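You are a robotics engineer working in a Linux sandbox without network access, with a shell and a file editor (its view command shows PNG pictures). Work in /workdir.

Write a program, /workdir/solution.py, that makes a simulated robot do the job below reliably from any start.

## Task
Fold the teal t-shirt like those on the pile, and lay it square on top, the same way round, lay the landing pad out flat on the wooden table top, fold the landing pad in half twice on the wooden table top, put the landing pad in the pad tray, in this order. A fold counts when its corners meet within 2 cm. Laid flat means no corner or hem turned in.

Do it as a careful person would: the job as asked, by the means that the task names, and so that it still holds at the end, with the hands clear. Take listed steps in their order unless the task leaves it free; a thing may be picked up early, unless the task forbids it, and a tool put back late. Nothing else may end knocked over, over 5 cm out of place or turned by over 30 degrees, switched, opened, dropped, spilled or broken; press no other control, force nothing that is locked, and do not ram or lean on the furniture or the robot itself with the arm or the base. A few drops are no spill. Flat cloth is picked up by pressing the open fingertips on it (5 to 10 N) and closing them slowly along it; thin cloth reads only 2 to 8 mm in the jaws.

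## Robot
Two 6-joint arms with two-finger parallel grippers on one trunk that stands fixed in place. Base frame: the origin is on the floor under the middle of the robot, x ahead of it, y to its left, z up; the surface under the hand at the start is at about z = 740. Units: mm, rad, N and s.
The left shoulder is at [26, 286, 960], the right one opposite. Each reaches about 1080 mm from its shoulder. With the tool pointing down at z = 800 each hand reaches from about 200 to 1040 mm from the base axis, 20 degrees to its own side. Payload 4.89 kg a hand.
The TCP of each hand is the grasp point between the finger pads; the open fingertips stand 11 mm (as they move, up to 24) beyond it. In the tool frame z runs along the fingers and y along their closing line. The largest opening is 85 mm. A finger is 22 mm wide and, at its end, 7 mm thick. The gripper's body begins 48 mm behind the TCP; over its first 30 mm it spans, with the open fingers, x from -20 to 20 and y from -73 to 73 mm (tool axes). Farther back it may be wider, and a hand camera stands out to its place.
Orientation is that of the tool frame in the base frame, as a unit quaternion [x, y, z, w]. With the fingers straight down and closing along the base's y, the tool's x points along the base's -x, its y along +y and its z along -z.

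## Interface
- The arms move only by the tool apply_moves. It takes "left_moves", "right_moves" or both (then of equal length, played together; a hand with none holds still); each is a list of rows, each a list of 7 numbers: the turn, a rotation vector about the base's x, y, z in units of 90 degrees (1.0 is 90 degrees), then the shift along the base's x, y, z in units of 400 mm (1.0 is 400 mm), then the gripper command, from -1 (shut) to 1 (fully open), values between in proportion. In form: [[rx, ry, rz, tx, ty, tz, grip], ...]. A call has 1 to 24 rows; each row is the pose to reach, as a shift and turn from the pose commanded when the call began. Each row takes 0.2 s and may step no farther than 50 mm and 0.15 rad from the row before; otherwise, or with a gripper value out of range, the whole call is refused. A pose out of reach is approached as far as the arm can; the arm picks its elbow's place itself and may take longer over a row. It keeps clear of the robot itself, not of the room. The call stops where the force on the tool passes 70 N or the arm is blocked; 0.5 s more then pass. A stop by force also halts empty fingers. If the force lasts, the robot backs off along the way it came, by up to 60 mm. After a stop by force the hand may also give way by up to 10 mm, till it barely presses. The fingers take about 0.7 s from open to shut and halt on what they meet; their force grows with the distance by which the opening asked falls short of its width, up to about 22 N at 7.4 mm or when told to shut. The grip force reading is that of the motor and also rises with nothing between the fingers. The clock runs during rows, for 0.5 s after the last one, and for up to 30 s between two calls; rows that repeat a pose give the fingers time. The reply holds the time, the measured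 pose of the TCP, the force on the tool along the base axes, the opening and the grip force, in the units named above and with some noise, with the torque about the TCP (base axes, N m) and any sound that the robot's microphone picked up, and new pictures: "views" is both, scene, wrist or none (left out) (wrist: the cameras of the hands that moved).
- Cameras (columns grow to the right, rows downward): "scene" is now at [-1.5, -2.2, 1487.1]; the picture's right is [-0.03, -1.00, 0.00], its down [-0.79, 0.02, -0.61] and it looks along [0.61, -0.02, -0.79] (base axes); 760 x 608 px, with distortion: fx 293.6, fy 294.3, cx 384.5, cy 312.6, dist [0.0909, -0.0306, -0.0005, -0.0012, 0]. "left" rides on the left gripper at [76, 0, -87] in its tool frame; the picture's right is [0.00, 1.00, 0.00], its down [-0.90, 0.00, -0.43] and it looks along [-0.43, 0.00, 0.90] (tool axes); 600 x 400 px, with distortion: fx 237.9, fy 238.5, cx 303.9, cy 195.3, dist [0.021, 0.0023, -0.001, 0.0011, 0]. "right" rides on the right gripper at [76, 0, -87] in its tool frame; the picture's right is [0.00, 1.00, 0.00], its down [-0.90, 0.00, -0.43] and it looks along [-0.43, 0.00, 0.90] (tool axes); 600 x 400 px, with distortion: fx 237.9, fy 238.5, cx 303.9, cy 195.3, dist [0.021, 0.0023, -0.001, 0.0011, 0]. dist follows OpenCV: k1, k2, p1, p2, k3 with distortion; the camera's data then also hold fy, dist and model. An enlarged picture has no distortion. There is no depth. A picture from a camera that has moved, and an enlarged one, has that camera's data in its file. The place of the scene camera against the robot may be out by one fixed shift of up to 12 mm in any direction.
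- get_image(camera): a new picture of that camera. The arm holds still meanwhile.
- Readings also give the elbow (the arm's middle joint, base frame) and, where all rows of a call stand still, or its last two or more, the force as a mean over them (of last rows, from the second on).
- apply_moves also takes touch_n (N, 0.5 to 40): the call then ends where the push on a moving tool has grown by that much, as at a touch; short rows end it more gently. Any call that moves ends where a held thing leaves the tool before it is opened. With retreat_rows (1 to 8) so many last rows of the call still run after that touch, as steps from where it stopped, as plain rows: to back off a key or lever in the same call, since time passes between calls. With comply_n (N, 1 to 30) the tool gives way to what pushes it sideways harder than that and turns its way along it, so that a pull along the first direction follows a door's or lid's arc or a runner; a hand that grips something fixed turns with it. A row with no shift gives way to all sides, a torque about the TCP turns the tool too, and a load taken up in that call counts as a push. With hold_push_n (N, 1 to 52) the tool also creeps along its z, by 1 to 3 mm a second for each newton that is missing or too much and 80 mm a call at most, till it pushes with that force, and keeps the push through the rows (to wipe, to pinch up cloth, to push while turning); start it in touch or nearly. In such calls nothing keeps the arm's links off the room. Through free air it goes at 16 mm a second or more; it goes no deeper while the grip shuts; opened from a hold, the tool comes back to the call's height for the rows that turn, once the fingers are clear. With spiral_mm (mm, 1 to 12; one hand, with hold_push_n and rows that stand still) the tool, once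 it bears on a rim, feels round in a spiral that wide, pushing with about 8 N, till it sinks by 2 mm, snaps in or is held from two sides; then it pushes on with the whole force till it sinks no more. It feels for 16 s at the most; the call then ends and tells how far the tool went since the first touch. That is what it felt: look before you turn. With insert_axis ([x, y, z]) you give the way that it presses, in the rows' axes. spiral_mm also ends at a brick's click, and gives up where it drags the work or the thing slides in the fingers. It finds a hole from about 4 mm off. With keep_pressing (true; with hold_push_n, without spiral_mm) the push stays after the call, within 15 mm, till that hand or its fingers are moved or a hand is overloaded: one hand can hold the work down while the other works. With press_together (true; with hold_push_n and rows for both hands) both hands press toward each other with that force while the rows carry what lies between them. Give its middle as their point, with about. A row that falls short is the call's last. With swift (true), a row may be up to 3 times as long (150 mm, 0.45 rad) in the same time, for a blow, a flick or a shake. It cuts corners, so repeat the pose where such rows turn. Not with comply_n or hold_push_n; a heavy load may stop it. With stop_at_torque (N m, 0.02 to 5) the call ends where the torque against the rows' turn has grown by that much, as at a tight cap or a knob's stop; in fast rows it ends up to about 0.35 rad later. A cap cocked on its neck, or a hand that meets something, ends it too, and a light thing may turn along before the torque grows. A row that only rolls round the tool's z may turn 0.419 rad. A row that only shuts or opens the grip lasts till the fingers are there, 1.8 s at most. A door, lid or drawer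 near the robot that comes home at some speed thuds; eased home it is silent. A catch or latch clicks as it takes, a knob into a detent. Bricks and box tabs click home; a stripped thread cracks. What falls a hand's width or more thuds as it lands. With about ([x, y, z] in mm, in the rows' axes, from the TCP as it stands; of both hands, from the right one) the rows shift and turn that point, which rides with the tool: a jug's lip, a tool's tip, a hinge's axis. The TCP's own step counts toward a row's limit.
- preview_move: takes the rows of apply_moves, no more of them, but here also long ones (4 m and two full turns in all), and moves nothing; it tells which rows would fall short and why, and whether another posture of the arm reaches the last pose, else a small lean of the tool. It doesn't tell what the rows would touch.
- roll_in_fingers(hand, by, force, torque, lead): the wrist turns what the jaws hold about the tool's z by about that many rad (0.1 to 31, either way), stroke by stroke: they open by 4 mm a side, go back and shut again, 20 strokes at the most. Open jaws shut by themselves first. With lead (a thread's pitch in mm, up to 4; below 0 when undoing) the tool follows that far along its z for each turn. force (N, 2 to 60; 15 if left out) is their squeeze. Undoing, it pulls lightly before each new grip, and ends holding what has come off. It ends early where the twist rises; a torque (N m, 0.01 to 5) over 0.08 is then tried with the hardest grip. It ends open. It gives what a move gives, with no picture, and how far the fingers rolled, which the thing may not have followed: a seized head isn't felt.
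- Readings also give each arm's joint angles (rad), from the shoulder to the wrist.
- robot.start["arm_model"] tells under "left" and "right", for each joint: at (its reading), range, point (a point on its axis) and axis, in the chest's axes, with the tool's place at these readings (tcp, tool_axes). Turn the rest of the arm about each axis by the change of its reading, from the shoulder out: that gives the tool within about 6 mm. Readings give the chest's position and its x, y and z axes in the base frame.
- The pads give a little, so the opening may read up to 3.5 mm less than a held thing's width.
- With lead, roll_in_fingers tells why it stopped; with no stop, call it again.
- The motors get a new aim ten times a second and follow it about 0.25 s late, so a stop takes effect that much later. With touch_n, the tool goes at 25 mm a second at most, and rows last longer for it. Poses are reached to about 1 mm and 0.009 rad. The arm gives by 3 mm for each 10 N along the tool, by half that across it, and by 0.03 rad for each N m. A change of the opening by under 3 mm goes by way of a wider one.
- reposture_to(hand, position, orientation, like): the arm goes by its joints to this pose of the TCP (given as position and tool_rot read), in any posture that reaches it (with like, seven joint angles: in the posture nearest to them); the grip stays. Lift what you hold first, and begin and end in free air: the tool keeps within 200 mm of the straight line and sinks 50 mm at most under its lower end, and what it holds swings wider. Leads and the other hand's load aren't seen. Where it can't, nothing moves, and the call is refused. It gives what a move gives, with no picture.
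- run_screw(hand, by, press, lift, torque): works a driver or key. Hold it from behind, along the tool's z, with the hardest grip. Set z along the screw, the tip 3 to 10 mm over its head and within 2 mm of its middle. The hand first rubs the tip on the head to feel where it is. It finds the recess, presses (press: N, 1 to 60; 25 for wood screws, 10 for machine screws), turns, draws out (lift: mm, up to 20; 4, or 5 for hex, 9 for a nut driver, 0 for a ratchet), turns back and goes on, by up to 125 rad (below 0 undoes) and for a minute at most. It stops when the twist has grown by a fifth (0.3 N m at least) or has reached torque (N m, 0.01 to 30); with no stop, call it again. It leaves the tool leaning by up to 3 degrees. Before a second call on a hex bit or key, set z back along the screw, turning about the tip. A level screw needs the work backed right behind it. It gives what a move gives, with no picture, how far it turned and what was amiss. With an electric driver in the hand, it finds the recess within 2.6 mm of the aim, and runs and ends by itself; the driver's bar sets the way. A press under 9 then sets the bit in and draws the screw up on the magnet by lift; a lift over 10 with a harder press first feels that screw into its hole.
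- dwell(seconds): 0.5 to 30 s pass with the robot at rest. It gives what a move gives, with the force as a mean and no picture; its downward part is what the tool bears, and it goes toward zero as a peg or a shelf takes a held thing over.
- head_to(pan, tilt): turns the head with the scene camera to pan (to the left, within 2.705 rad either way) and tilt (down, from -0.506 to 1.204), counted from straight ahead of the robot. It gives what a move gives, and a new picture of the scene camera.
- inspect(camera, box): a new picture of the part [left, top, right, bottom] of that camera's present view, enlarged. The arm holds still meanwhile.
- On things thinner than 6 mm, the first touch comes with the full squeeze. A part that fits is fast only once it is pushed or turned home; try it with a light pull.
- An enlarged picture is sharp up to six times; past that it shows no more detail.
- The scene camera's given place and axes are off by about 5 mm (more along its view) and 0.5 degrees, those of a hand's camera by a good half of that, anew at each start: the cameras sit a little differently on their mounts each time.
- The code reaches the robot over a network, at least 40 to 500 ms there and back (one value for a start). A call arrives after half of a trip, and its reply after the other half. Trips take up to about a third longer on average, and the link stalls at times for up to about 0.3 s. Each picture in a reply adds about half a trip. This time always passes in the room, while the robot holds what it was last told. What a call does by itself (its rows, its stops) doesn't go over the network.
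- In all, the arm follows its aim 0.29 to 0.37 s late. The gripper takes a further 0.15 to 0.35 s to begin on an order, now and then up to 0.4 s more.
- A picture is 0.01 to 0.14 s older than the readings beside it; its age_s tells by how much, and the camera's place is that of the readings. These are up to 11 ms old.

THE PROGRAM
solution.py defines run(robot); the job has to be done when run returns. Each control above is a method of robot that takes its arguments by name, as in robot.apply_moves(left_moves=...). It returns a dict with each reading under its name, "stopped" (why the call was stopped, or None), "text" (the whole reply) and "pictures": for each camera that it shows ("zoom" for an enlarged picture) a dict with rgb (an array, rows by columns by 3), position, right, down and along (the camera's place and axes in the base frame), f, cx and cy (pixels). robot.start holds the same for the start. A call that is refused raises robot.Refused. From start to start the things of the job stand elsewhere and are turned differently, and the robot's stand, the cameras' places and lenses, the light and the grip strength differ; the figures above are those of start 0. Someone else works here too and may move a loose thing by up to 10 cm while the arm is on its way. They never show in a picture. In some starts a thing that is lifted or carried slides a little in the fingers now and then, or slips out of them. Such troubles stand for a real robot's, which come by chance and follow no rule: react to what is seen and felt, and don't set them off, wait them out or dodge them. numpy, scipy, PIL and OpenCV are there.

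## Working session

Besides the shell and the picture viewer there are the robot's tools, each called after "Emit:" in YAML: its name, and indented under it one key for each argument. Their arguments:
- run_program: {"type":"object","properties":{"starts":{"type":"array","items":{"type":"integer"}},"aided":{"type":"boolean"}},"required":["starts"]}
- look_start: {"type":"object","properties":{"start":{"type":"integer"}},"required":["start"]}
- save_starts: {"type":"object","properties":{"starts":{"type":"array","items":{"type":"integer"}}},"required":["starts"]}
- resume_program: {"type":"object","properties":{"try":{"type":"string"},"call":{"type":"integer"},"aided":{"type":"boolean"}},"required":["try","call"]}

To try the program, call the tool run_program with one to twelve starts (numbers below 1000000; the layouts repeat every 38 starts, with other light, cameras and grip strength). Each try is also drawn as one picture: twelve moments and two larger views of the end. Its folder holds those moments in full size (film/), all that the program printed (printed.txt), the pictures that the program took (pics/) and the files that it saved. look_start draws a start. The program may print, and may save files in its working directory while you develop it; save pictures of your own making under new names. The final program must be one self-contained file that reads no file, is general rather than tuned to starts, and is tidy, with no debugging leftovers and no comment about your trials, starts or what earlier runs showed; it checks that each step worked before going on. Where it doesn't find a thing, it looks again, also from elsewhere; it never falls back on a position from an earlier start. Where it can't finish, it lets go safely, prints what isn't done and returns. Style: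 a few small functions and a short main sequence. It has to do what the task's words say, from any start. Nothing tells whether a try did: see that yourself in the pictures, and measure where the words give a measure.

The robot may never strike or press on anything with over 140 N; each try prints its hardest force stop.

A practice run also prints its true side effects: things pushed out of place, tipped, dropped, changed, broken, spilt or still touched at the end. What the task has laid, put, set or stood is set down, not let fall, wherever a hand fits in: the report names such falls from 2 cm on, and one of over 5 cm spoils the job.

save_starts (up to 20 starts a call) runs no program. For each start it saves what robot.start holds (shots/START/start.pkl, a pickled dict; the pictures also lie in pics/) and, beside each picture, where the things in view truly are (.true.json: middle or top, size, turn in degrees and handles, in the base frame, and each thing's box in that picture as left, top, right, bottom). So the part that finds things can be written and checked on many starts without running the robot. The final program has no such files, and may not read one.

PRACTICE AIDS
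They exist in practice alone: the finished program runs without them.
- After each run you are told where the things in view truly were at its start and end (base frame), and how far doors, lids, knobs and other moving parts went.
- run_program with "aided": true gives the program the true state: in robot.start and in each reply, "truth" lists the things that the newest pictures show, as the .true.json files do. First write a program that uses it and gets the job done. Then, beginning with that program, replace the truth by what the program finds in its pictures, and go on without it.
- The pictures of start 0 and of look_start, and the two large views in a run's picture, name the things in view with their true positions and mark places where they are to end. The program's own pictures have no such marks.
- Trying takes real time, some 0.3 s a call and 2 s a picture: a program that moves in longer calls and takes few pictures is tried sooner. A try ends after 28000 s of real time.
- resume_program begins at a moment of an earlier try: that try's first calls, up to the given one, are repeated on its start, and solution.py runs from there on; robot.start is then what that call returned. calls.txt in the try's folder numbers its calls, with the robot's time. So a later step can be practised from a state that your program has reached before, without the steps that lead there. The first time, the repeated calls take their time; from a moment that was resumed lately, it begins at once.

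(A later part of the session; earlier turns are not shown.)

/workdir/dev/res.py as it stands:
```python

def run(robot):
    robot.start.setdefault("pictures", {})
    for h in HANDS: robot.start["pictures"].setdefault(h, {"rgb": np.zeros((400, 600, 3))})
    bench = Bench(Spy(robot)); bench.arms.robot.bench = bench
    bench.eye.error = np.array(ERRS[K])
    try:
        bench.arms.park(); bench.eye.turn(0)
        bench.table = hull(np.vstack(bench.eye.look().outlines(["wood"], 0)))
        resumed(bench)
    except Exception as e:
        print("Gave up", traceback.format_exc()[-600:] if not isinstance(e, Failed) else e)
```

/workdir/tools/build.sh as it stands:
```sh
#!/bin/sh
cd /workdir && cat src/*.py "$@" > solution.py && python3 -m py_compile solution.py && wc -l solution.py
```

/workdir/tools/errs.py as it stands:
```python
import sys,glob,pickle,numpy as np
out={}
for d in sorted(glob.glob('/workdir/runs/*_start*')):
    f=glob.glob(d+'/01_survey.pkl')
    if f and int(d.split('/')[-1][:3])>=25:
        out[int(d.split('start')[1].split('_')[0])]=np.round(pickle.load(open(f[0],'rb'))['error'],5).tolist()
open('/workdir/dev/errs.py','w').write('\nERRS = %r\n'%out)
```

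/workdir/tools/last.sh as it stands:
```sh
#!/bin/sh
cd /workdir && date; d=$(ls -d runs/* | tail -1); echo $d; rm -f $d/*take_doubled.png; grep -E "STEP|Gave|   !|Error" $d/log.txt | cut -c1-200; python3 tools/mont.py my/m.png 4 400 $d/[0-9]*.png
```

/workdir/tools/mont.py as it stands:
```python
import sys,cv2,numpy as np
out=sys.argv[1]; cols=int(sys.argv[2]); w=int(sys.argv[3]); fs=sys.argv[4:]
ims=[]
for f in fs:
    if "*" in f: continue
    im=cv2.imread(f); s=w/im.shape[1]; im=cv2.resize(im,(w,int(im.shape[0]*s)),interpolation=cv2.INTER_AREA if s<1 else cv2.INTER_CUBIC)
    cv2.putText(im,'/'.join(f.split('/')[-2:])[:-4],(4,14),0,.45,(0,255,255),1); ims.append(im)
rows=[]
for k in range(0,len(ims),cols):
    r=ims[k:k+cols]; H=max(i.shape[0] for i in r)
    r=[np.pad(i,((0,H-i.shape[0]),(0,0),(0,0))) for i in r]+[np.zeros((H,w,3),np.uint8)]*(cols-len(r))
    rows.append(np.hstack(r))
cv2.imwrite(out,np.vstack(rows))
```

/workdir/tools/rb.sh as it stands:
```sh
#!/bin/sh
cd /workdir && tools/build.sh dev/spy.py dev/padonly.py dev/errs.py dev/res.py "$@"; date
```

```bash
cd /workdir && tools/last.sh
```

```text
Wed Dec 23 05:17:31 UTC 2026
runs/075_start80
STEP m  during moved [[1,-1],[0,0],[1,-1],[17,2]] now [[-14,-1],[-7,-4],[-11,-1]] [1,3,3,8] 14
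STEP m  lifted moved [[1,-1],[0,0],[0,0],[7,2]] now [[-14,-1],[-8,-3],[-21,-2]] [1,3,3,8] 22
STEP m ((20, 135, 0, 80), 150, 22, 13, 20, 3) moved [[1,-1],[0,0],[0,0],[7,2]] now [[-14,-1],[-8,-3],[-21,-2]] [1,3,3,8] 22
STEP m  during moved [[1,1],[0,0],[1,-1],[26,3]] now [[-14,-2],[-8,-4],[4,1]] [1,3,3,14] 22
STEP m  lifted moved [[6,-3],[4,-2],[5,-3],[-4,-1]] now [[-16,0],[-9,-3],[-31,0]] [1,1,3,1] 31
STEP m ((20, 135, 0, 80), 155, 22, 12, 26, 3) moved [[6,-3],[4,-2],[3,-2],[-6,-1]] now [[-16,0],[-11,-3],[-33,0]] [1,1,3,1] 33
STEP m  during moved [[3,0],[2,-1],[3,0],[27,-2]] now [[-16,-1],[-11,-3],[-9,-2]] [1,2,3,7] 16
STEP m  lifted moved [[3,0],[1,0],[3,0],[22,0]] now [[-17,0],[-11,-3],[-13,0]] [1,2,3,7] 17
STEP m ((50, 172, -1, 80), 155, 22, 12, 26, 3) moved [[3,0],[2,-1],[3,0],[22,0]] now [[-16,-1],[-11,-3],[-13,0]] [1,2,3,7] 16
```

```bash
cd /workdir && sed -i 's/^TREADS = .*/TREADS = [((50, 172, -1, 80), 152, 22, 12, 24, 3), ((50, 172, -1, 80), 152, 22, 10, 24, 3), ((50, 172, -1, 80), 152, 22, 8, 24, 3)]/' dev/x.py && tools/rb.sh dev/x.py
```

```text
1133 solution.py
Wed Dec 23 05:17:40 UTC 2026
```

Emit:
resume_program:
  try: "070_start80"
  call: 70
  aided: true

```text
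start 80: the program ran to its end; ended at 173 s after 9 calls; force stops 0; side effects: none; picture: runs/076_start80/film.png
truly, at the start (base frame, mm): teal t-shirt middle [606.0, -300.0, 742.0], its own corners (two of the hem, then the upper outer ends) [[375.0, -133.0, 742.0], [375.0, -466.0, 742.0], [721.0, -552.0, 743.0], [721.0, -47.0, 742.0]], the middle of its top edge [809.0, -300.0, 742.0], 100% lying open; landing pad middle [531.0, 105.0, 741.0], its own corners [[324.0, 289.0, 741.0], [350.0, -92.0, 741.0], [727.0, -72.0, 746.0], [702.0, 308.0, 741.0]], 100% lying open; wooden table top top [705.0, -300.0, 740.0], turned -90.0 degrees; pad tray top [895.0, 173.0, 744.0], turned -64.0 degrees; pad tray middle [895.0, 173.0, 757.0], turned -64.0 degrees; folded teal t-shirt middle [545.0, -704.0, 771.0], turned -89.0 degrees; folded teal t-shirt middle [555.0, -700.0, 750.0], turned -91.0 degrees
truly, at the end (base frame, mm): teal t-shirt middle [542.0, -933.0, 777.0], its own corners (two of the hem, then the upper outer ends) [[468.0, -911.0, 741.0], [482.0, -1026.0, 742.0], [545.0, -1009.0, 741.0], [555.0, -881.0, 741.0]], the middle of its top edge [567.0, -980.0, 746.0], 18% lying open; landing pad middle [512.0, -127.0, 744.0], its own corners [[543.0, -245.0, 747.0], [526.0, -241.0, 741.0], [514.0, -254.0, 741.0], [522.0, -250.0, 743.0]], 29% lying open; wooden table top top [705.0, -300.0, 740.0], turned -90.0 degrees; pad tray top [895.0, 173.0, 744.0], turned -64.0 degrees; folded teal t-shirt middle [545.0, -704.0, 771.0], turned -89.0 degrees; folded teal t-shirt middle [555.0, -700.0, 750.0], turned -91.0 degrees
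```

```bash
cd /workdir && tools/last.sh; python3 tools/mont.py my/m.png 2 700 runs/075*/0*.png runs/076*/0*.png
```

```text
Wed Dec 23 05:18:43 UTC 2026
runs/076_start80
STEP m  during moved [[13,-2],[9,0],[11,-1],[20,-1]] now [[-17,0],[-9,-3],[-19,-3]] [1,2,3,5] 20
STEP m  lifted moved [[17,-3],[12,0],[13,0],[41,4]] now [[-18,1],[-11,-1],[-2,2]] [1,1,3,6] 18
STEP m ((50, 172, -1, 80), 152, 22, 12, 24, 3) moved [[18,-7],[13,-5],[16,-6],[52,-19]] now [[-18,1],[-9,-3],[8,-16]] [1,1,3,7] 31
```

View /workdir/my/m.png

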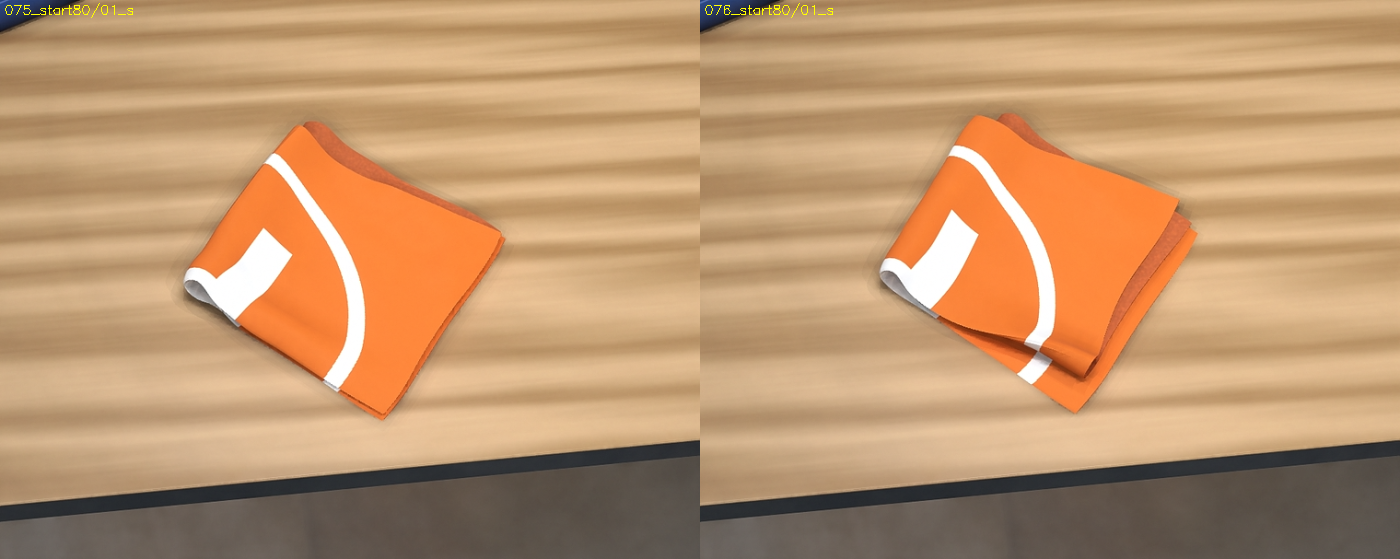

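```bash
cd /workdir
cat tools/m.sh; for r in 058 059 060; do echo == $r; tools/m.sh $r | cut -c1-330; done; cat dev/quick.py
```

```text
#!/bin/sh
cd /workdir; for d in runs/$1_*; do printf "%s " ${d#*start}; grep -E "^(STEP (m |lay_flat.*FAIL|put_in)|VAR|Gave|   !|[A-Za-z]*Error)" $d/log.txt | sed -E "s/^STEP m //; s/^STEP lay_flat.*/flatFAIL/; s/^STEP put_in_tray.* up/TRAY/; s/ top [0-9]+ open [0-9.]+//; s/^VAR //; s/'//g; s/\],\[/ /g; s/\[\[/(/; s/\]\]/)/; s/, /,/g; s/: /:/g; s/ +$//" | cut -c1-150 | tr '\n' ';'; echo; done; date
== 058
114 {hand:right,ends:(-0.6,0.1),hang:(-0.6,0.6)};pairs [8,0] [2,-10] #48;roll (8,0 10,5 35,-2) 36 z8;an185 (8,0 -2,20 24,10) 28 z8;ou8 (8,0 -6,22 19,11) 27 z7;up80 (8,0 -14,73 5,59) 77 z8;free (8,0 -14,73 5,59) 77 z8;
116 {high:35};pairs [-8,2] [-16,-3] #48;roll (-10,5 -8,0 -27,-1) 27;up80 (-10,5 -13,62 -33,67) 75;free (-10,5 -13,62 -33,67) 75;pinched (-10,5 -13,62 -18,38) 64;A (-10,6 -11,62 -17,39) 63;
117 {lean:0};pairs [-11,3] [-20,-7] #48;roll (-11,4 -11,7 -27,0) 27;lean (-11,4 -11,7 -28,2) 28;free (-11,4 -11,7 -28,2) 28;B (-12,4 -11,6 -2,-18) 26;
118 {lean:-0.9};pairs [-7,1] [-17,-1] #49;   ! call 52 left hand out of reach,approached as far as the arm can:row 13 (row 13:the arm would meet the robots body; short by 4.0 mm and 0.017 rad);Gave up an arm was held up;
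140 {end:170};pairs [-9,0] [-24,-5] #50;roll (-11,2 15,-23 -2,-30) 36;an175 (-13,2 4,-14 -17,-16) 24;an180 (-13,2 -9,-2 -32,-2) 32;an185 (-13,3 -23,13 -46,15) 48;free (-13,3 -23,13 -45,16) 48;D (-13,3 -23,13 -22,-5) 26;
76 {};   ! call 23 stopped in row 24 (left hand):the held thing left the tool; the commanded pose is now the measured one;flatFAIL;   ! call 40 right hand out of reach,approached as far as the arm can:row 2 (row 2:the arm would meet the robots body; short by 6.0 mm and 0.0 rad);flatFAIL;   ! call 48 right hand out of reach,appro
78 {rad:-20};pairs [-8,2] [-13,-3] #49;roll (-13,5 -5,-2 -29,0) 29;re130 (-13,5 -12,3 -31,1) 31;free (-13,5 -12,3 -31,1) 31;B (-13,5 17,-9 25,-30) 52;
79 {high:100};pairs [-8,2] [-17,-5] #49;roll (-10,4 101,62 -32,0) 146;up120 (-10,5 98,125 -20,139) 161;free (-10,5 98,125 -21,139) 161;D (-10,5 94,129 -27,122) 162;
80 {high:140};pairs [-9,0] [-18,-4] #49;roll (-10,1 19,-6 -21,-1) 40;re130 (-11,1 -3,41 -21,0) 44;free (-10,1 -3,41 -21,0) 44;pinched (-11,1 -4,40 2,-17) 57;F (-10,1 -3,41 9,-18) 60;
89 {hand:right,d:-1};flatFAIL;pairs [-19,-4] [-6,-10] #75;roll (-20,-4 6,-8 1,-5) 26;ou7 (-20,-4 4,-8 -3,-5) 24;ou14 (-20,-4 1,-8 -9,-4) 21;an186 (-20,-4 -16,9 -26,15) 30;free (-20,-4 -15,9 -25,15) 29;
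92 {hand:right,d:-1,ends:(0.1,-0.6),hang:(-0.6,0.6)};   ! call 27 stopped in row 7 (left hand):the force on the tool passed its limit at 70 N (the readings are from after the stop); the commanded pose is;pairs [-9,-12] [-5,-7] #57;roll (-9,-12 19,-16 10,-14) 28;an185 (-9,-12 8,-5 -2,-1) 18;ou8 (-9,-12 6,-5 -8,0) 17;up80 (-9,-12 
98 {hand:right};pairs [19,-6] [9,-2] #57;roll (14,-1 12,2 36,-5) 36 z7;ou7 (14,-1 6,4 30,-2) 30 z7;ou14 (14,-1 4,3 28,-3) 29 z7;an186 (14,-1 -16,23 7,14) 39;free (14,-1 -16,22 7,14) 38;
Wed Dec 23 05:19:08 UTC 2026
== 059
114 {ends:(-0.3,-0.3),out:10,end:183,high:45,then:ou20,hand:right,d:-1,hang:(-0.6,0.6)};pairs [-9,-14] [-2,-8] #48;roll (-9,-13 -2,-5 -5,-4) 16;ou20 (-9,-13 -8,-5 -13,-3) 16;
116 {ends:(-0.6,0.3),out:-15,high:40,then:an185,T:[(145,60,16,14)]};pairs [-9,-4] [-18,-5] #48;roll (-13,0 25,-14 -4,-11) 40;an185 (-13,0 14,-4 -18,3) 32;down (-13,0 14,-4 -17,3) 31;+ (-13,0 14,-4 -8,-2) 27;+ (-13,0 14,-4 -4,-3) 27;off (-13,0 14,-4 -4,-3) 27;TRAY (-18,-1 13,-2 36,-16) max 60 FAIL the pad is not inside the tray;G
117 {high:45,T:[(135,95,12,14)]};pairs [-12,0] [-17,-6] #49;roll (-13,2 -12,-2 -30,-3) 30;down (-13,2 -12,-1 -31,-2) 31;+ (-13,2 -12,-1 -26,-3) 26;+ (-13,2 -12,-1 -15,-8) 17;off (-13,2 -12,-1 -14,-9) 17;TRAY (-11,8 -12,5 -11,-20) max 28 FAIL a pinch missed the cloth;Gave up a pinch missed the cloth;
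118 {high:45,T:[(140,140,16,12,12)]};pairs [-9,1] [-15,-4] #49;roll (-9,3 -2,0 -25,1) 25;down (-9,3 -1,0 -24,0) 24;+ (-9,3 -1,0 -23,1) 23;+ (-10,2 -1,0 -19,1) 19;off (-9,3 -1,0 -19,1) 19;TRAY (-6,4 -4,2 -12,-6) max 14 ok;
140 {high:45,T:[(135,60,12,14)]};pairs [-13,3] [-23,-9] #49;roll (-15,4 -13,0 -32,1) 32;down (-15,4 -13,0 -32,1) 32;+ (-15,4 -12,-1 -25,-1) 25;+ (-15,4 -13,0 -15,-7) 17;off (-15,4 -13,0 -15,-8) 17;TRAY (-18,7 -18,4 -5,-15) max 26 ok;
76 {out:-10,rad:-15,then:an182};pairs [-9,3] [-19,-5] #49;roll (-11,4 -2,0 -28,-1) 28;an182 (-11,4 -7,4 -33,6) 34;TRAY (-13,6 -1,10 -10,2) max 15 ok;
78 {out:-20,rad:-15,then:an182};pairs [-10,0] [-17,-4] #50;roll (-14,4 11,-1 -13,0) 26;an182 (-14,4 8,3 -18,5) 25;TRAY (-17,4 7,3 -15,4) max 25 ok;
79 {out:-30,rad:-15,high:45};pairs [-10,1] [-18,-5] #49;roll (-11,1 68,3 3,-1) 79;TRAY (-14,3 58,4 22,-6) max 72 ok;
80 {ends:(-0.6,0),out:-10,rad:-15,high:45,then:an183,T:[(135,25,12,14)]};pairs [-7,-2] [-16,-4] #49;roll (-9,1 14,-6 -7,-4) 24;an183 (-9,1 5,1 -19,6) 25;down (-9,1 5,1 -19,6) 25;+ (-9,1 5,1 -14,4) 20;+ (-9,1 5,1 -6,-1) 15;off (-9,1 5,1 -7,-2) 15;TRAY (-14,3 5,3 -6,-1) max 19 ok;
89 {hang:(-0.3,0.3),out:-15,high:45,T:[(120,60,9,14)]};pairs [-2,0] [-17,1] #49;roll (-6,4 7,-2 -15,-4) 22;down (-5,4 7,-2 -15,-2) 21;+ (-5,3 7,-2 -11,-4) 18;+ (-4,3 7,-2 -11,-4) 17;off (-6,4 7,-2 -11,-4) 18;TRAY (-9,7 7,1 6,0) max 18 ok;
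92 {hang:(0,0.6),out:-15,high:45,lean:0};   ! call 27 stopped in row 7 (left hand):the force on the tool passed its limit at 70 N (the readings are from after the stop); the commanded pose is;pairs [-5,-10] [-13,-4] #57;roll (-7,-8 13,-10 -7,-15) 21;TRAY (2,-11 16,2 17,-10) max 21 FAIL a pinch missed the cloth;Gave up a pinch mi
98 {ends:(0.1,-0.6),us:(-10,-4),out:16,end:184,then:ou26,hand:right,d:-1,hang:(-0.6,0.6)};pairs [-8,-9] [-7,-8] #56;roll (-9,-8 -43,35 -32,6) 55;ou26 (-9,-8 -48,36 -39,9) 60;
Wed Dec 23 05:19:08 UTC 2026
== 060
114 (36,56,55,0,low);pairs [-8,-1] [-14,-3] #48;roll (-13,3 -3,-3 -23,-4) 23;tread (-13,3 -2,-1 -17,0) 17;turn-0.8 o4.6 (-14,1 -3,-2 -18,-2) 18;o4.2 (-13,-1 -2,-1 -17,-4) 18;TRAY (-2,6 8,2 -2,3) 12 z10;(50,150,14,0,12) (-2,6 8,2 -2,3) 12 z10;
116 (42,62,30,0);pairs [-12,0] [-15,-4] #47;roll (-13,2 7,-5 -15,-5) 22;tread (-13,2 7,-5 -13,-3) 21;turn-0.7 o3.6 (-14,1 6,-4 -11,-2) 21;o3.2 (-14,-3 8,-1 -2,-3) 22 z7;TRAY (-15,5 11,-2 9,1) 27 z11;(135,80,16,0,12) (-15,5 11,-2 9,1) 27 z11;
117 (42,62,55,0);pairs [-11,0] [-15,-2] #48;roll (-13,0 6,-6 -19,-3) 25;tread (-13,1 7,-4 -10,-1) 21;turn0.6 o3.3 (-13,0 7,-2 -10,-1) 21;o3.3 (-5,12 2,-6 -5,5) 19;TRAY (-14,6 4,0 1,-5) 19 z10;(50,150,14,0,12) (-14,6 4,0 1,-3) 19 z10;
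118 (42,62,0,0.3);pairs [-6,-7] [-14,-4] #48;roll (-10,-2 18,-11 -7,-7) 30;tread (-10,-2 19,-11 -3,-6) 30;turn-0.6 o6.7 (-10,-3 19,-10 7,-11) 30;o3.4 (-10,-3 21,-6 14,-8) 31;TRAY (-9,-1 25,-11 22,-19) 36 z10;(135,80,16,-12,0) (-9,-1 25,-11 22,-19) 36 z10;
140 (42,62,30,0.3);pairs [-6,-4] [-14,-2] #48;roll (-11,2 15,-8 -18,-5) 33;tread (-11,1 15,-7 -10,-4) 28;turn0.5 o7.0 (-12,0 15,-6 -4,-6) 28;o3.3 (-7,9 9,-13 -3,-14) 28 z7;TRAY (-11,5 19,-8 18,-22) 40 z10;(135,80,16,0,12) (-11,5 19,-8 18,-22) 40 z10;
76 (34,54,0,0);flatFAIL;   ! call 45 stopped in row 1 (right hand):the force on the tool passed its limit at 70 N (the readings are from after the stop); the commanded pose i;pairs [-4,-5] [-14,3] #75;roll (-10,2 5,-11 -22,-11) 27;tread (-10,2 5,-11 -19,-11) 24;turn-0.9 o2.6 (-10,2 6,-12 -18,-12) 24;o2.6 (-9,-6 12,-4 -4,-21) 23;
78 (42,62,0,0);pairs [-8,2] [-14,-3] #50;roll (-10,4 -8,2 -30,2) 30;tread (-9,4 -7,2 -22,3) 23;turn-0.7 o3.7 (-11,5 -9,3 -24,1) 24;o3.7 (-14,0 -10,0 -21,-5) 23;TRAY (-13,7 -2,1 -4,-8) 19 z11;(135,80,16,0,12) (-13,7 -2,1 -4,-8) 19 z11;
79 (50,70,0,0);pairs [-4,-2] [-15,-4] #48;roll (-9,3 -3,-3 -23,-2) 23;tread (-9,3 -1,0 -17,3) 17;turn0.6 o3.7 (-11,2 -2,0 -9,-1) 11;o3.7 (-9,6 3,-3 -5,-2) 15;TRAY (5,0 23,-3 19,-7) 24 z10;(50,150,14,0,12) (5,1 22,-2 13,-2) 22 z10;
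80 (34,54,30,0);pairs [-10,1] [-16,-4] #49;roll (-12,4 -3,-1 -26,2) 26;tread (-12,4 -3,1 -19,5) 20;turn-0.6 o3.3 (-13,1 -3,1 -15,2) 16;o3.3 (-13,1 0,4 -11,5) 13;TRAY (-15,6 5,5 2,0) 20 z10;(135,80,16,-12,0) (-15,6 5,5 2,0) 20 z10;
89 (45,60,15,0,sym);pairs [-8,-2] [-13,-4] #50;roll (-11,2 3,-3 -26,0) 29;tread (-11,1 5,-2 -15,1) 20;turn0.3 o7.6 (-11,1 4,-1 -4,0) 16 z7;o4.3 (-10,6 6,-3 1,-2) 18 z7;TRAY (-14,5 11,-1 12,-9) 29 z10;(50,150,14,0,12) (-14,5 11,-1 12,-8) 29 z10;
92 (42,62,15,0,low);   ! call 27 stopped in row 7 (left hand):the force on the tool passed its limit at 70 N (the readings are from after the stop); the commanded pose is;pairs [-9,-3] [-13,1] #58;roll (-13,1 3,-9 -23,-7) 25;tread (-13,1 4,-8 -15,-6) 20;turn-0.8 o9.6 (-14,0 3,-7 -16,-6) 20;o7.7 (-13,-6 4,0 8,-5) 22 z7;TRAY (0,5 
98 (50,70,30,0,low);pairs [-10,-3] [-16,-3] #57;roll (-14,0 2,-7 -24,-5) 25;tread (-14,0 2,-7 -14,-3) 18;turn-0.4 o12.1 (-15,-1 2,-6 -15,-7) 18;o11.1 (-14,-1 2,-4 -3,-6) 17;TRAY (-5,7 4,0 7,3) 21 z24;(135,80,16,0,12) (-5,7 4,0 7,3) 21 z24;
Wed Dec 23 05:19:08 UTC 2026

def quick_survey(bench):
    s = bench.arms.robot; s.bench = bench
    bench.eye.error = np.array(ERRS[K])
    bench.arms.park(); bench.eye.turn(0)
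    bench.table = hull(np.vstack(bench.eye.look().outlines(["wood"], 0)))
    bench.seen["pile"] = Frame(np.add(s.truth["wooden table top"]["top"][:2], (-160, -405)), 0, (229, 189)).rim()

def run(robot):
    bench = Bench(Spy(robot))
    try:
        quick_survey(bench); dump(bench); trial(bench)
    except Exception as e:
        print("Gave up", traceback.format_exc()[-600:] if not isinstance(e, Failed) else e)

class V:
    hand, d, high, rad, lean, end, out, yaw, drift = "left", 1, 60, 0, -0.5, 180, 0, 0, 0
    hang, ends, us, insets, pace, low, mid = (0, 0), (-0.6, -0.6), (-5, 1), (17, 17), 20, 24, 15
    def __init__(s, **k): s.__dict__.update(k)

def vswing(P, frame, half, deg, out=None, up=0, lean=None):
    s, turn = SIDE[P.hand], np.radians(deg)
    height = np.interp(turn, (0, 0.35 * max(1, P.high / 60), np.pi - 0.54 * max(1, P.high / 75), np.pi), (11, P.high, P.high, P.low)) + up
    L = np.interp(turn, (0, 0.5), (0.6, P.lean)) if lean is None else lean
    spoke = Frame(frame.at(-P.d * (75 + P.mid * np.sin(turn))), frame.angle + s * (QUARTER - P.d * turn))
    r = np.sqrt(half ** 2 - height ** 2) + P.rad * np.sin(turn) + (P.out * min(1, turn / 2.5) if out is None else out)
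    other = HANDS[P.hand == "left"]
    return {P.hand: pose(spoke.at(r), height, spoke.angle - (P.d < 0) * s * np.pi + P.yaw * s * P.d * min(1, turn / 2), L * P.d * s * spoke.axes[1]), other: parked(other)}

def axes_of(P, laid): return np.array([SIDE[P.hand] * laid.axes[1], -P.d * laid.axes[0]])

def meas(bench, P, laid, tag, pic=False):
    bench.eye.look(laid.rim(), 20)
    if pic: bench.arms.robot.keep(tag)
    c = true_corners(bench)[P.order]
    l = (c[:, :2] - c[0, :2]) @ axes_of(P, laid).T
    z = c[:, 2].max() - 740
    print("STEP m", tag, I(l[1:]), "%.0f" % spread(c), "z%d" % z if z > 6 else "")

_abreast = abreast
def vfold(bench, P):
    global abreast
    def leaned(frame, half, u, height, lean=0.0, v=0.0, turns=ALONG, opening=0.0):
        part = lean / -0.6
        return {h: _abreast(frame, half, P.d * u, height, P.hang[i] + part * (P.d * P.ends[i] - P.hang[i]), v, turns, opening)[h] for i, h in enumerate(HANDS)}
    outline = bench.find("pad", 2)
    flat = Frame.fitted(outline, 0)
    left, right = flat.edges(outline, 0)
    s = SIDE[P.hand]
    c = flat.local(true_corners(bench)[:, :2])
    P.order = [int(np.argmax(c @ (a * P.d, b * s))) for a, b in ((-1, -1), (1, -1), (1, 1), (-1, 1))]
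    bench.take("pad", flat.at(P.us[0], left - P.insets[0]), flat.at(P.us[1], right + P.insets[1]), turns=(s * QUARTER,) * 2 if P.d > 0 else ALONG)
    abreast = leaned
    way = np.add(DOUBLED, np.outer((1, 1, 0.5, 0), (0, 0, 0, -P.drift)))
    wish = Frame((560, 0), -0.5 * s, (190, 380)) if P.d > 0 else Frame((490, 80 * s), 0, (190, 380))
    try: laid = bench.lay("pad", wish, way, lambda f: [vswing(P, f, 175, deg) for deg in (57, 115, 172)])
    finally: abreast = _abreast
    other = HANDS[P.hand == "left"]
    bench.arms.let_go(26, [other])
    bench.arms.go({other: moved(bench.arms.at(other), 100 * UP)}, {other: parked(other)})
    bench.eye.look(laid.rim()); bench.arms.robot.keep("once")
    c = true_corners(bench)[P.order, :2] @ axes_of(P, laid).T
    print("STEP m pairs", I(c[1] - c[0]), I(c[2] - c[3]), "#%d" % bench.arms.robot.calls)
    return laid, abs(laid.local(bench.arms.at(P.hand)[:2])[1])

def vroll(bench, P, laid, half, a=0, b=None, **k):
    b = P.end if b is None else b
    bench.arms.go(*(vswing(P, laid, half, deg, **k) for deg in np.linspace(a, b, int(abs(b - a) / 10.01) + 2)[1:]), pace=P.pace)

def tread(bench, P, laid, u, v, z, du, dv=0):
    arms, h = bench.arms, P.hand
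    ax = axes_of(P, laid); tip = true_corners(bench)[P.order[0], :2]
    at = lambda f, z: {h: pose(tip + (u + f * du, v + f * dv) @ ax, z, laid.angle)}
    arms.go(at(0, 70)); arms.go(at(0, z), pace=12); meas(bench, P, laid, "down")
    for f in (0.5, 1): arms.go(at(f, z), pace=5); meas(bench, P, laid, "+")
    arms.go(at(1, 70), pace=12); meas(bench, P, laid, "off")

def trial(bench):
    print("VAR", P.__dict__)
    attempt(3, lay_flat, bench)
    laid, half = vfold(bench, P)
    vroll(bench, P, laid, half); meas(bench, P, laid, "roll", True)
    go = lambda **k: bench.arms.go(vswing(P, laid, half, P.end, **k), pace=15)
    for a in getattr(P, "then", "").split():
        if a[:2] == "an": P.end = int(a[2:])
        if a[:2] == "ou": P.out = int(a[2:])
        go(); meas(bench, P, laid, a)
    bench.arms.let_go(26)
    for t in getattr(P, "T", []): tread(bench, P, laid, *t)
    pack = Frame.fitted(bench.find("pad", 10), laid.angle + SIDE[P.hand] * QUARTER); bench.arms.robot.keep("end")
    if P.hand == "left": put_in_tray(bench, pack)

def tread(bench, P, laid, u, v, z, du, dv=0, tag="tread"):
    arms, h = bench.arms, P.hand
    ax = axes_of(P, laid); tip = true_corners(bench)[P.order[0], :2]
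    at = lambda f, z: {h: pose(tip + (u + f * du, v + f * dv) @ ax, z, laid.angle)}
    arms.go(at(0, 110), at(0, 50)); arms.go(at(0, z), at(0, z), at(0.5, z), at(1, z), at(1, z), at(1, z), at(1, 60), pace=12); meas(bench, P, laid, tag)

def vtow(bench, P, pack):
    outline = bench.seen["pad"]
    tray = Frame.fitted(bench.find("tray", TRAY_RIM - 10), heading(bench.seen["tray"].mean(0) - pack.at(-200)))
    IN, WIDE, TV, LEAN = P.G[:4]
    fold = pack.turned(-1).edges(outline, -TV)[0]
    grip = {"left": pose(pack.at(fold - IN + WIDE / 2, TV), 8, pack.angle - QUARTER, LEAN * pack.axes[0], WIDE)}
    bench.approach("pad", grip)
    bench.pinch(grip, None if "sym" in P.G else pack.centre)
    meas(bench, P, pack.turned(-1), "turn%.1f o%.1f" % (tray.angle - pack.angle, bench.arms.opening("left")))
    conf = bench.eye.confirm
    bench.eye.confirm = lambda *a: meas(bench, P, Frame(bench.arms.at("left")[:2] - 80 * tray.axes[0], tray.angle - QUARTER, (200, 200)), "o%.1f" % bench.arms.opening("left"), True)
    bench.tow("left", pack, Frame(tray.at(0, 0), tray.angle), "tray", [(-150, TRAY_RIM + 20), (-41, TRAY_RIM), (14, 12)] if "low" in P.G else INTO_TRAY)
    bench.eye.confirm = conf
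    bench.arms.go({"left": moved(bench.arms.at("left"), (0, 150, 150))})
    meas(bench, P, tray.turned(-1), "TRAY", True)
    return tray.turned(-1)

def trial(bench):
    print("VAR", P.G)
    attempt(3, lay_flat, bench)
    laid, half = vfold(bench, P)
    vroll(bench, P, laid, half); meas(bench, P, laid, "roll")
    bench.arms.let_go(26)
    tread(bench, P, laid, *P.T)
    pack = Frame.fitted(bench.find("pad", 10), laid.angle + SIDE[P.hand] * QUARTER); bench.arms.robot.keep("table")
    laid = vtow(bench, P, pack)
    for t in P.TT: tread(bench, P, laid, *t, tag=str(t))
    bench.find("pad", 10); bench.arms.robot.keep("end")

def vtow(bench, P, pack):
    outline = bench.seen["pad"]; arms = bench.arms
    tray = Frame.fitted(bench.find("tray", 20), 0.45)
    IN, WIDE, TV, DIAG, HIGH = P.G[:5]
    fold = pack.turned(-1).edges(outline, -TV)[0]
    grip = {"left": pose(pack.at(fold - IN + WIDE / 2, TV), 8, pack.angle - QUARTER, opening=WIDE)}
    bench.approach("pad", grip)
    bench.pinch(grip, pack.at(0, TV))
    meas(bench, P, pack.turned(-1), "turn%.1f o%.1f" % (tray.angle - pack.angle, arms.opening("left")))
    def at(back, z): return {"left": pose(tray.at(118 - IN - back, TV - 10 - DIAG * back), z, tray.angle + 0.1 - QUARTER)}
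    run_up = np.clip(-tray.local(pack.centre)[0] - 60, 200, 300)
    arms.go({"left": moved(arms.at("left"), 45 * UP)}, at(run_up, TRAY_RIM + 20 + HIGH), pace=18)
    meas(bench, P, Frame(arms.at("left")[:2] - 80 * tray.axes[0], tray.angle - QUARTER, (200, 200)), "o%.1f" % arms.opening("left"), True)
    arms.go(at(165, TRAY_RIM + 20 + HIGH), at(65, TRAY_RIM + HIGH), at(0, 12), pace=16)
    arms.let_go(30)
    arms.go({"left": moved(arms.at("left"), (0, 0, 100))}, {"left": parked("left")})
    meas(bench, P, tray.turned(-1), "TRAY", True)
    return tray.turned(-1)

def trial(bench):
    print("VAR", P.G)
    attempt(3, lay_flat, bench)
    laid, half = vfold(bench, P)
    rest = farthest(bench.eye.look(laid.rim()).outlines(COLOURS["pad"], 3)[0], laid.angle - QUARTER / 2)
    vroll(bench, P, laid, half); meas(bench, P, laid, "roll")
    bench.arms.let_go(26)
    for n in range(3):
        outline = bench.find("pad", 10); pack = Frame.fitted(outline, laid.angle + QUARTER)
        over = pack.local(rest) - pack.local(farthest(bench.eye.view.outlines(COLOURS["pad"], 3)[0], laid.angle - QUARTER / 2))
        if over[0] < 4 or n == 2: break
        p = pose(pack.at(pack.turned(-1).edges(outline, 10)[0] - 30, -10), 11, laid.angle)
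        q = moved(p, np.r_[(over[0] + 1, 3) @ pack.axes, 0])
        bench.arms.go(*({"left": moved(p, z * UP)} for z in (120, 40)))
        bench.arms.go(*({"left": x} for x in (p, p, (p + q) / 2, q, q, q, moved(q, 50 * UP))), pace=12)
        meas(bench, P, laid, "tr" + I(over) + I((p[:2] - true_corners(bench)[1, :2]) @ pack.axes.T))
    bench.arms.robot.keep("table")
    laid = vtow(bench, P, pack)
    for t in P.TT: tread(bench, P, laid, *t, tag=str(t))
    bench.arms.robot.keep("end")
```

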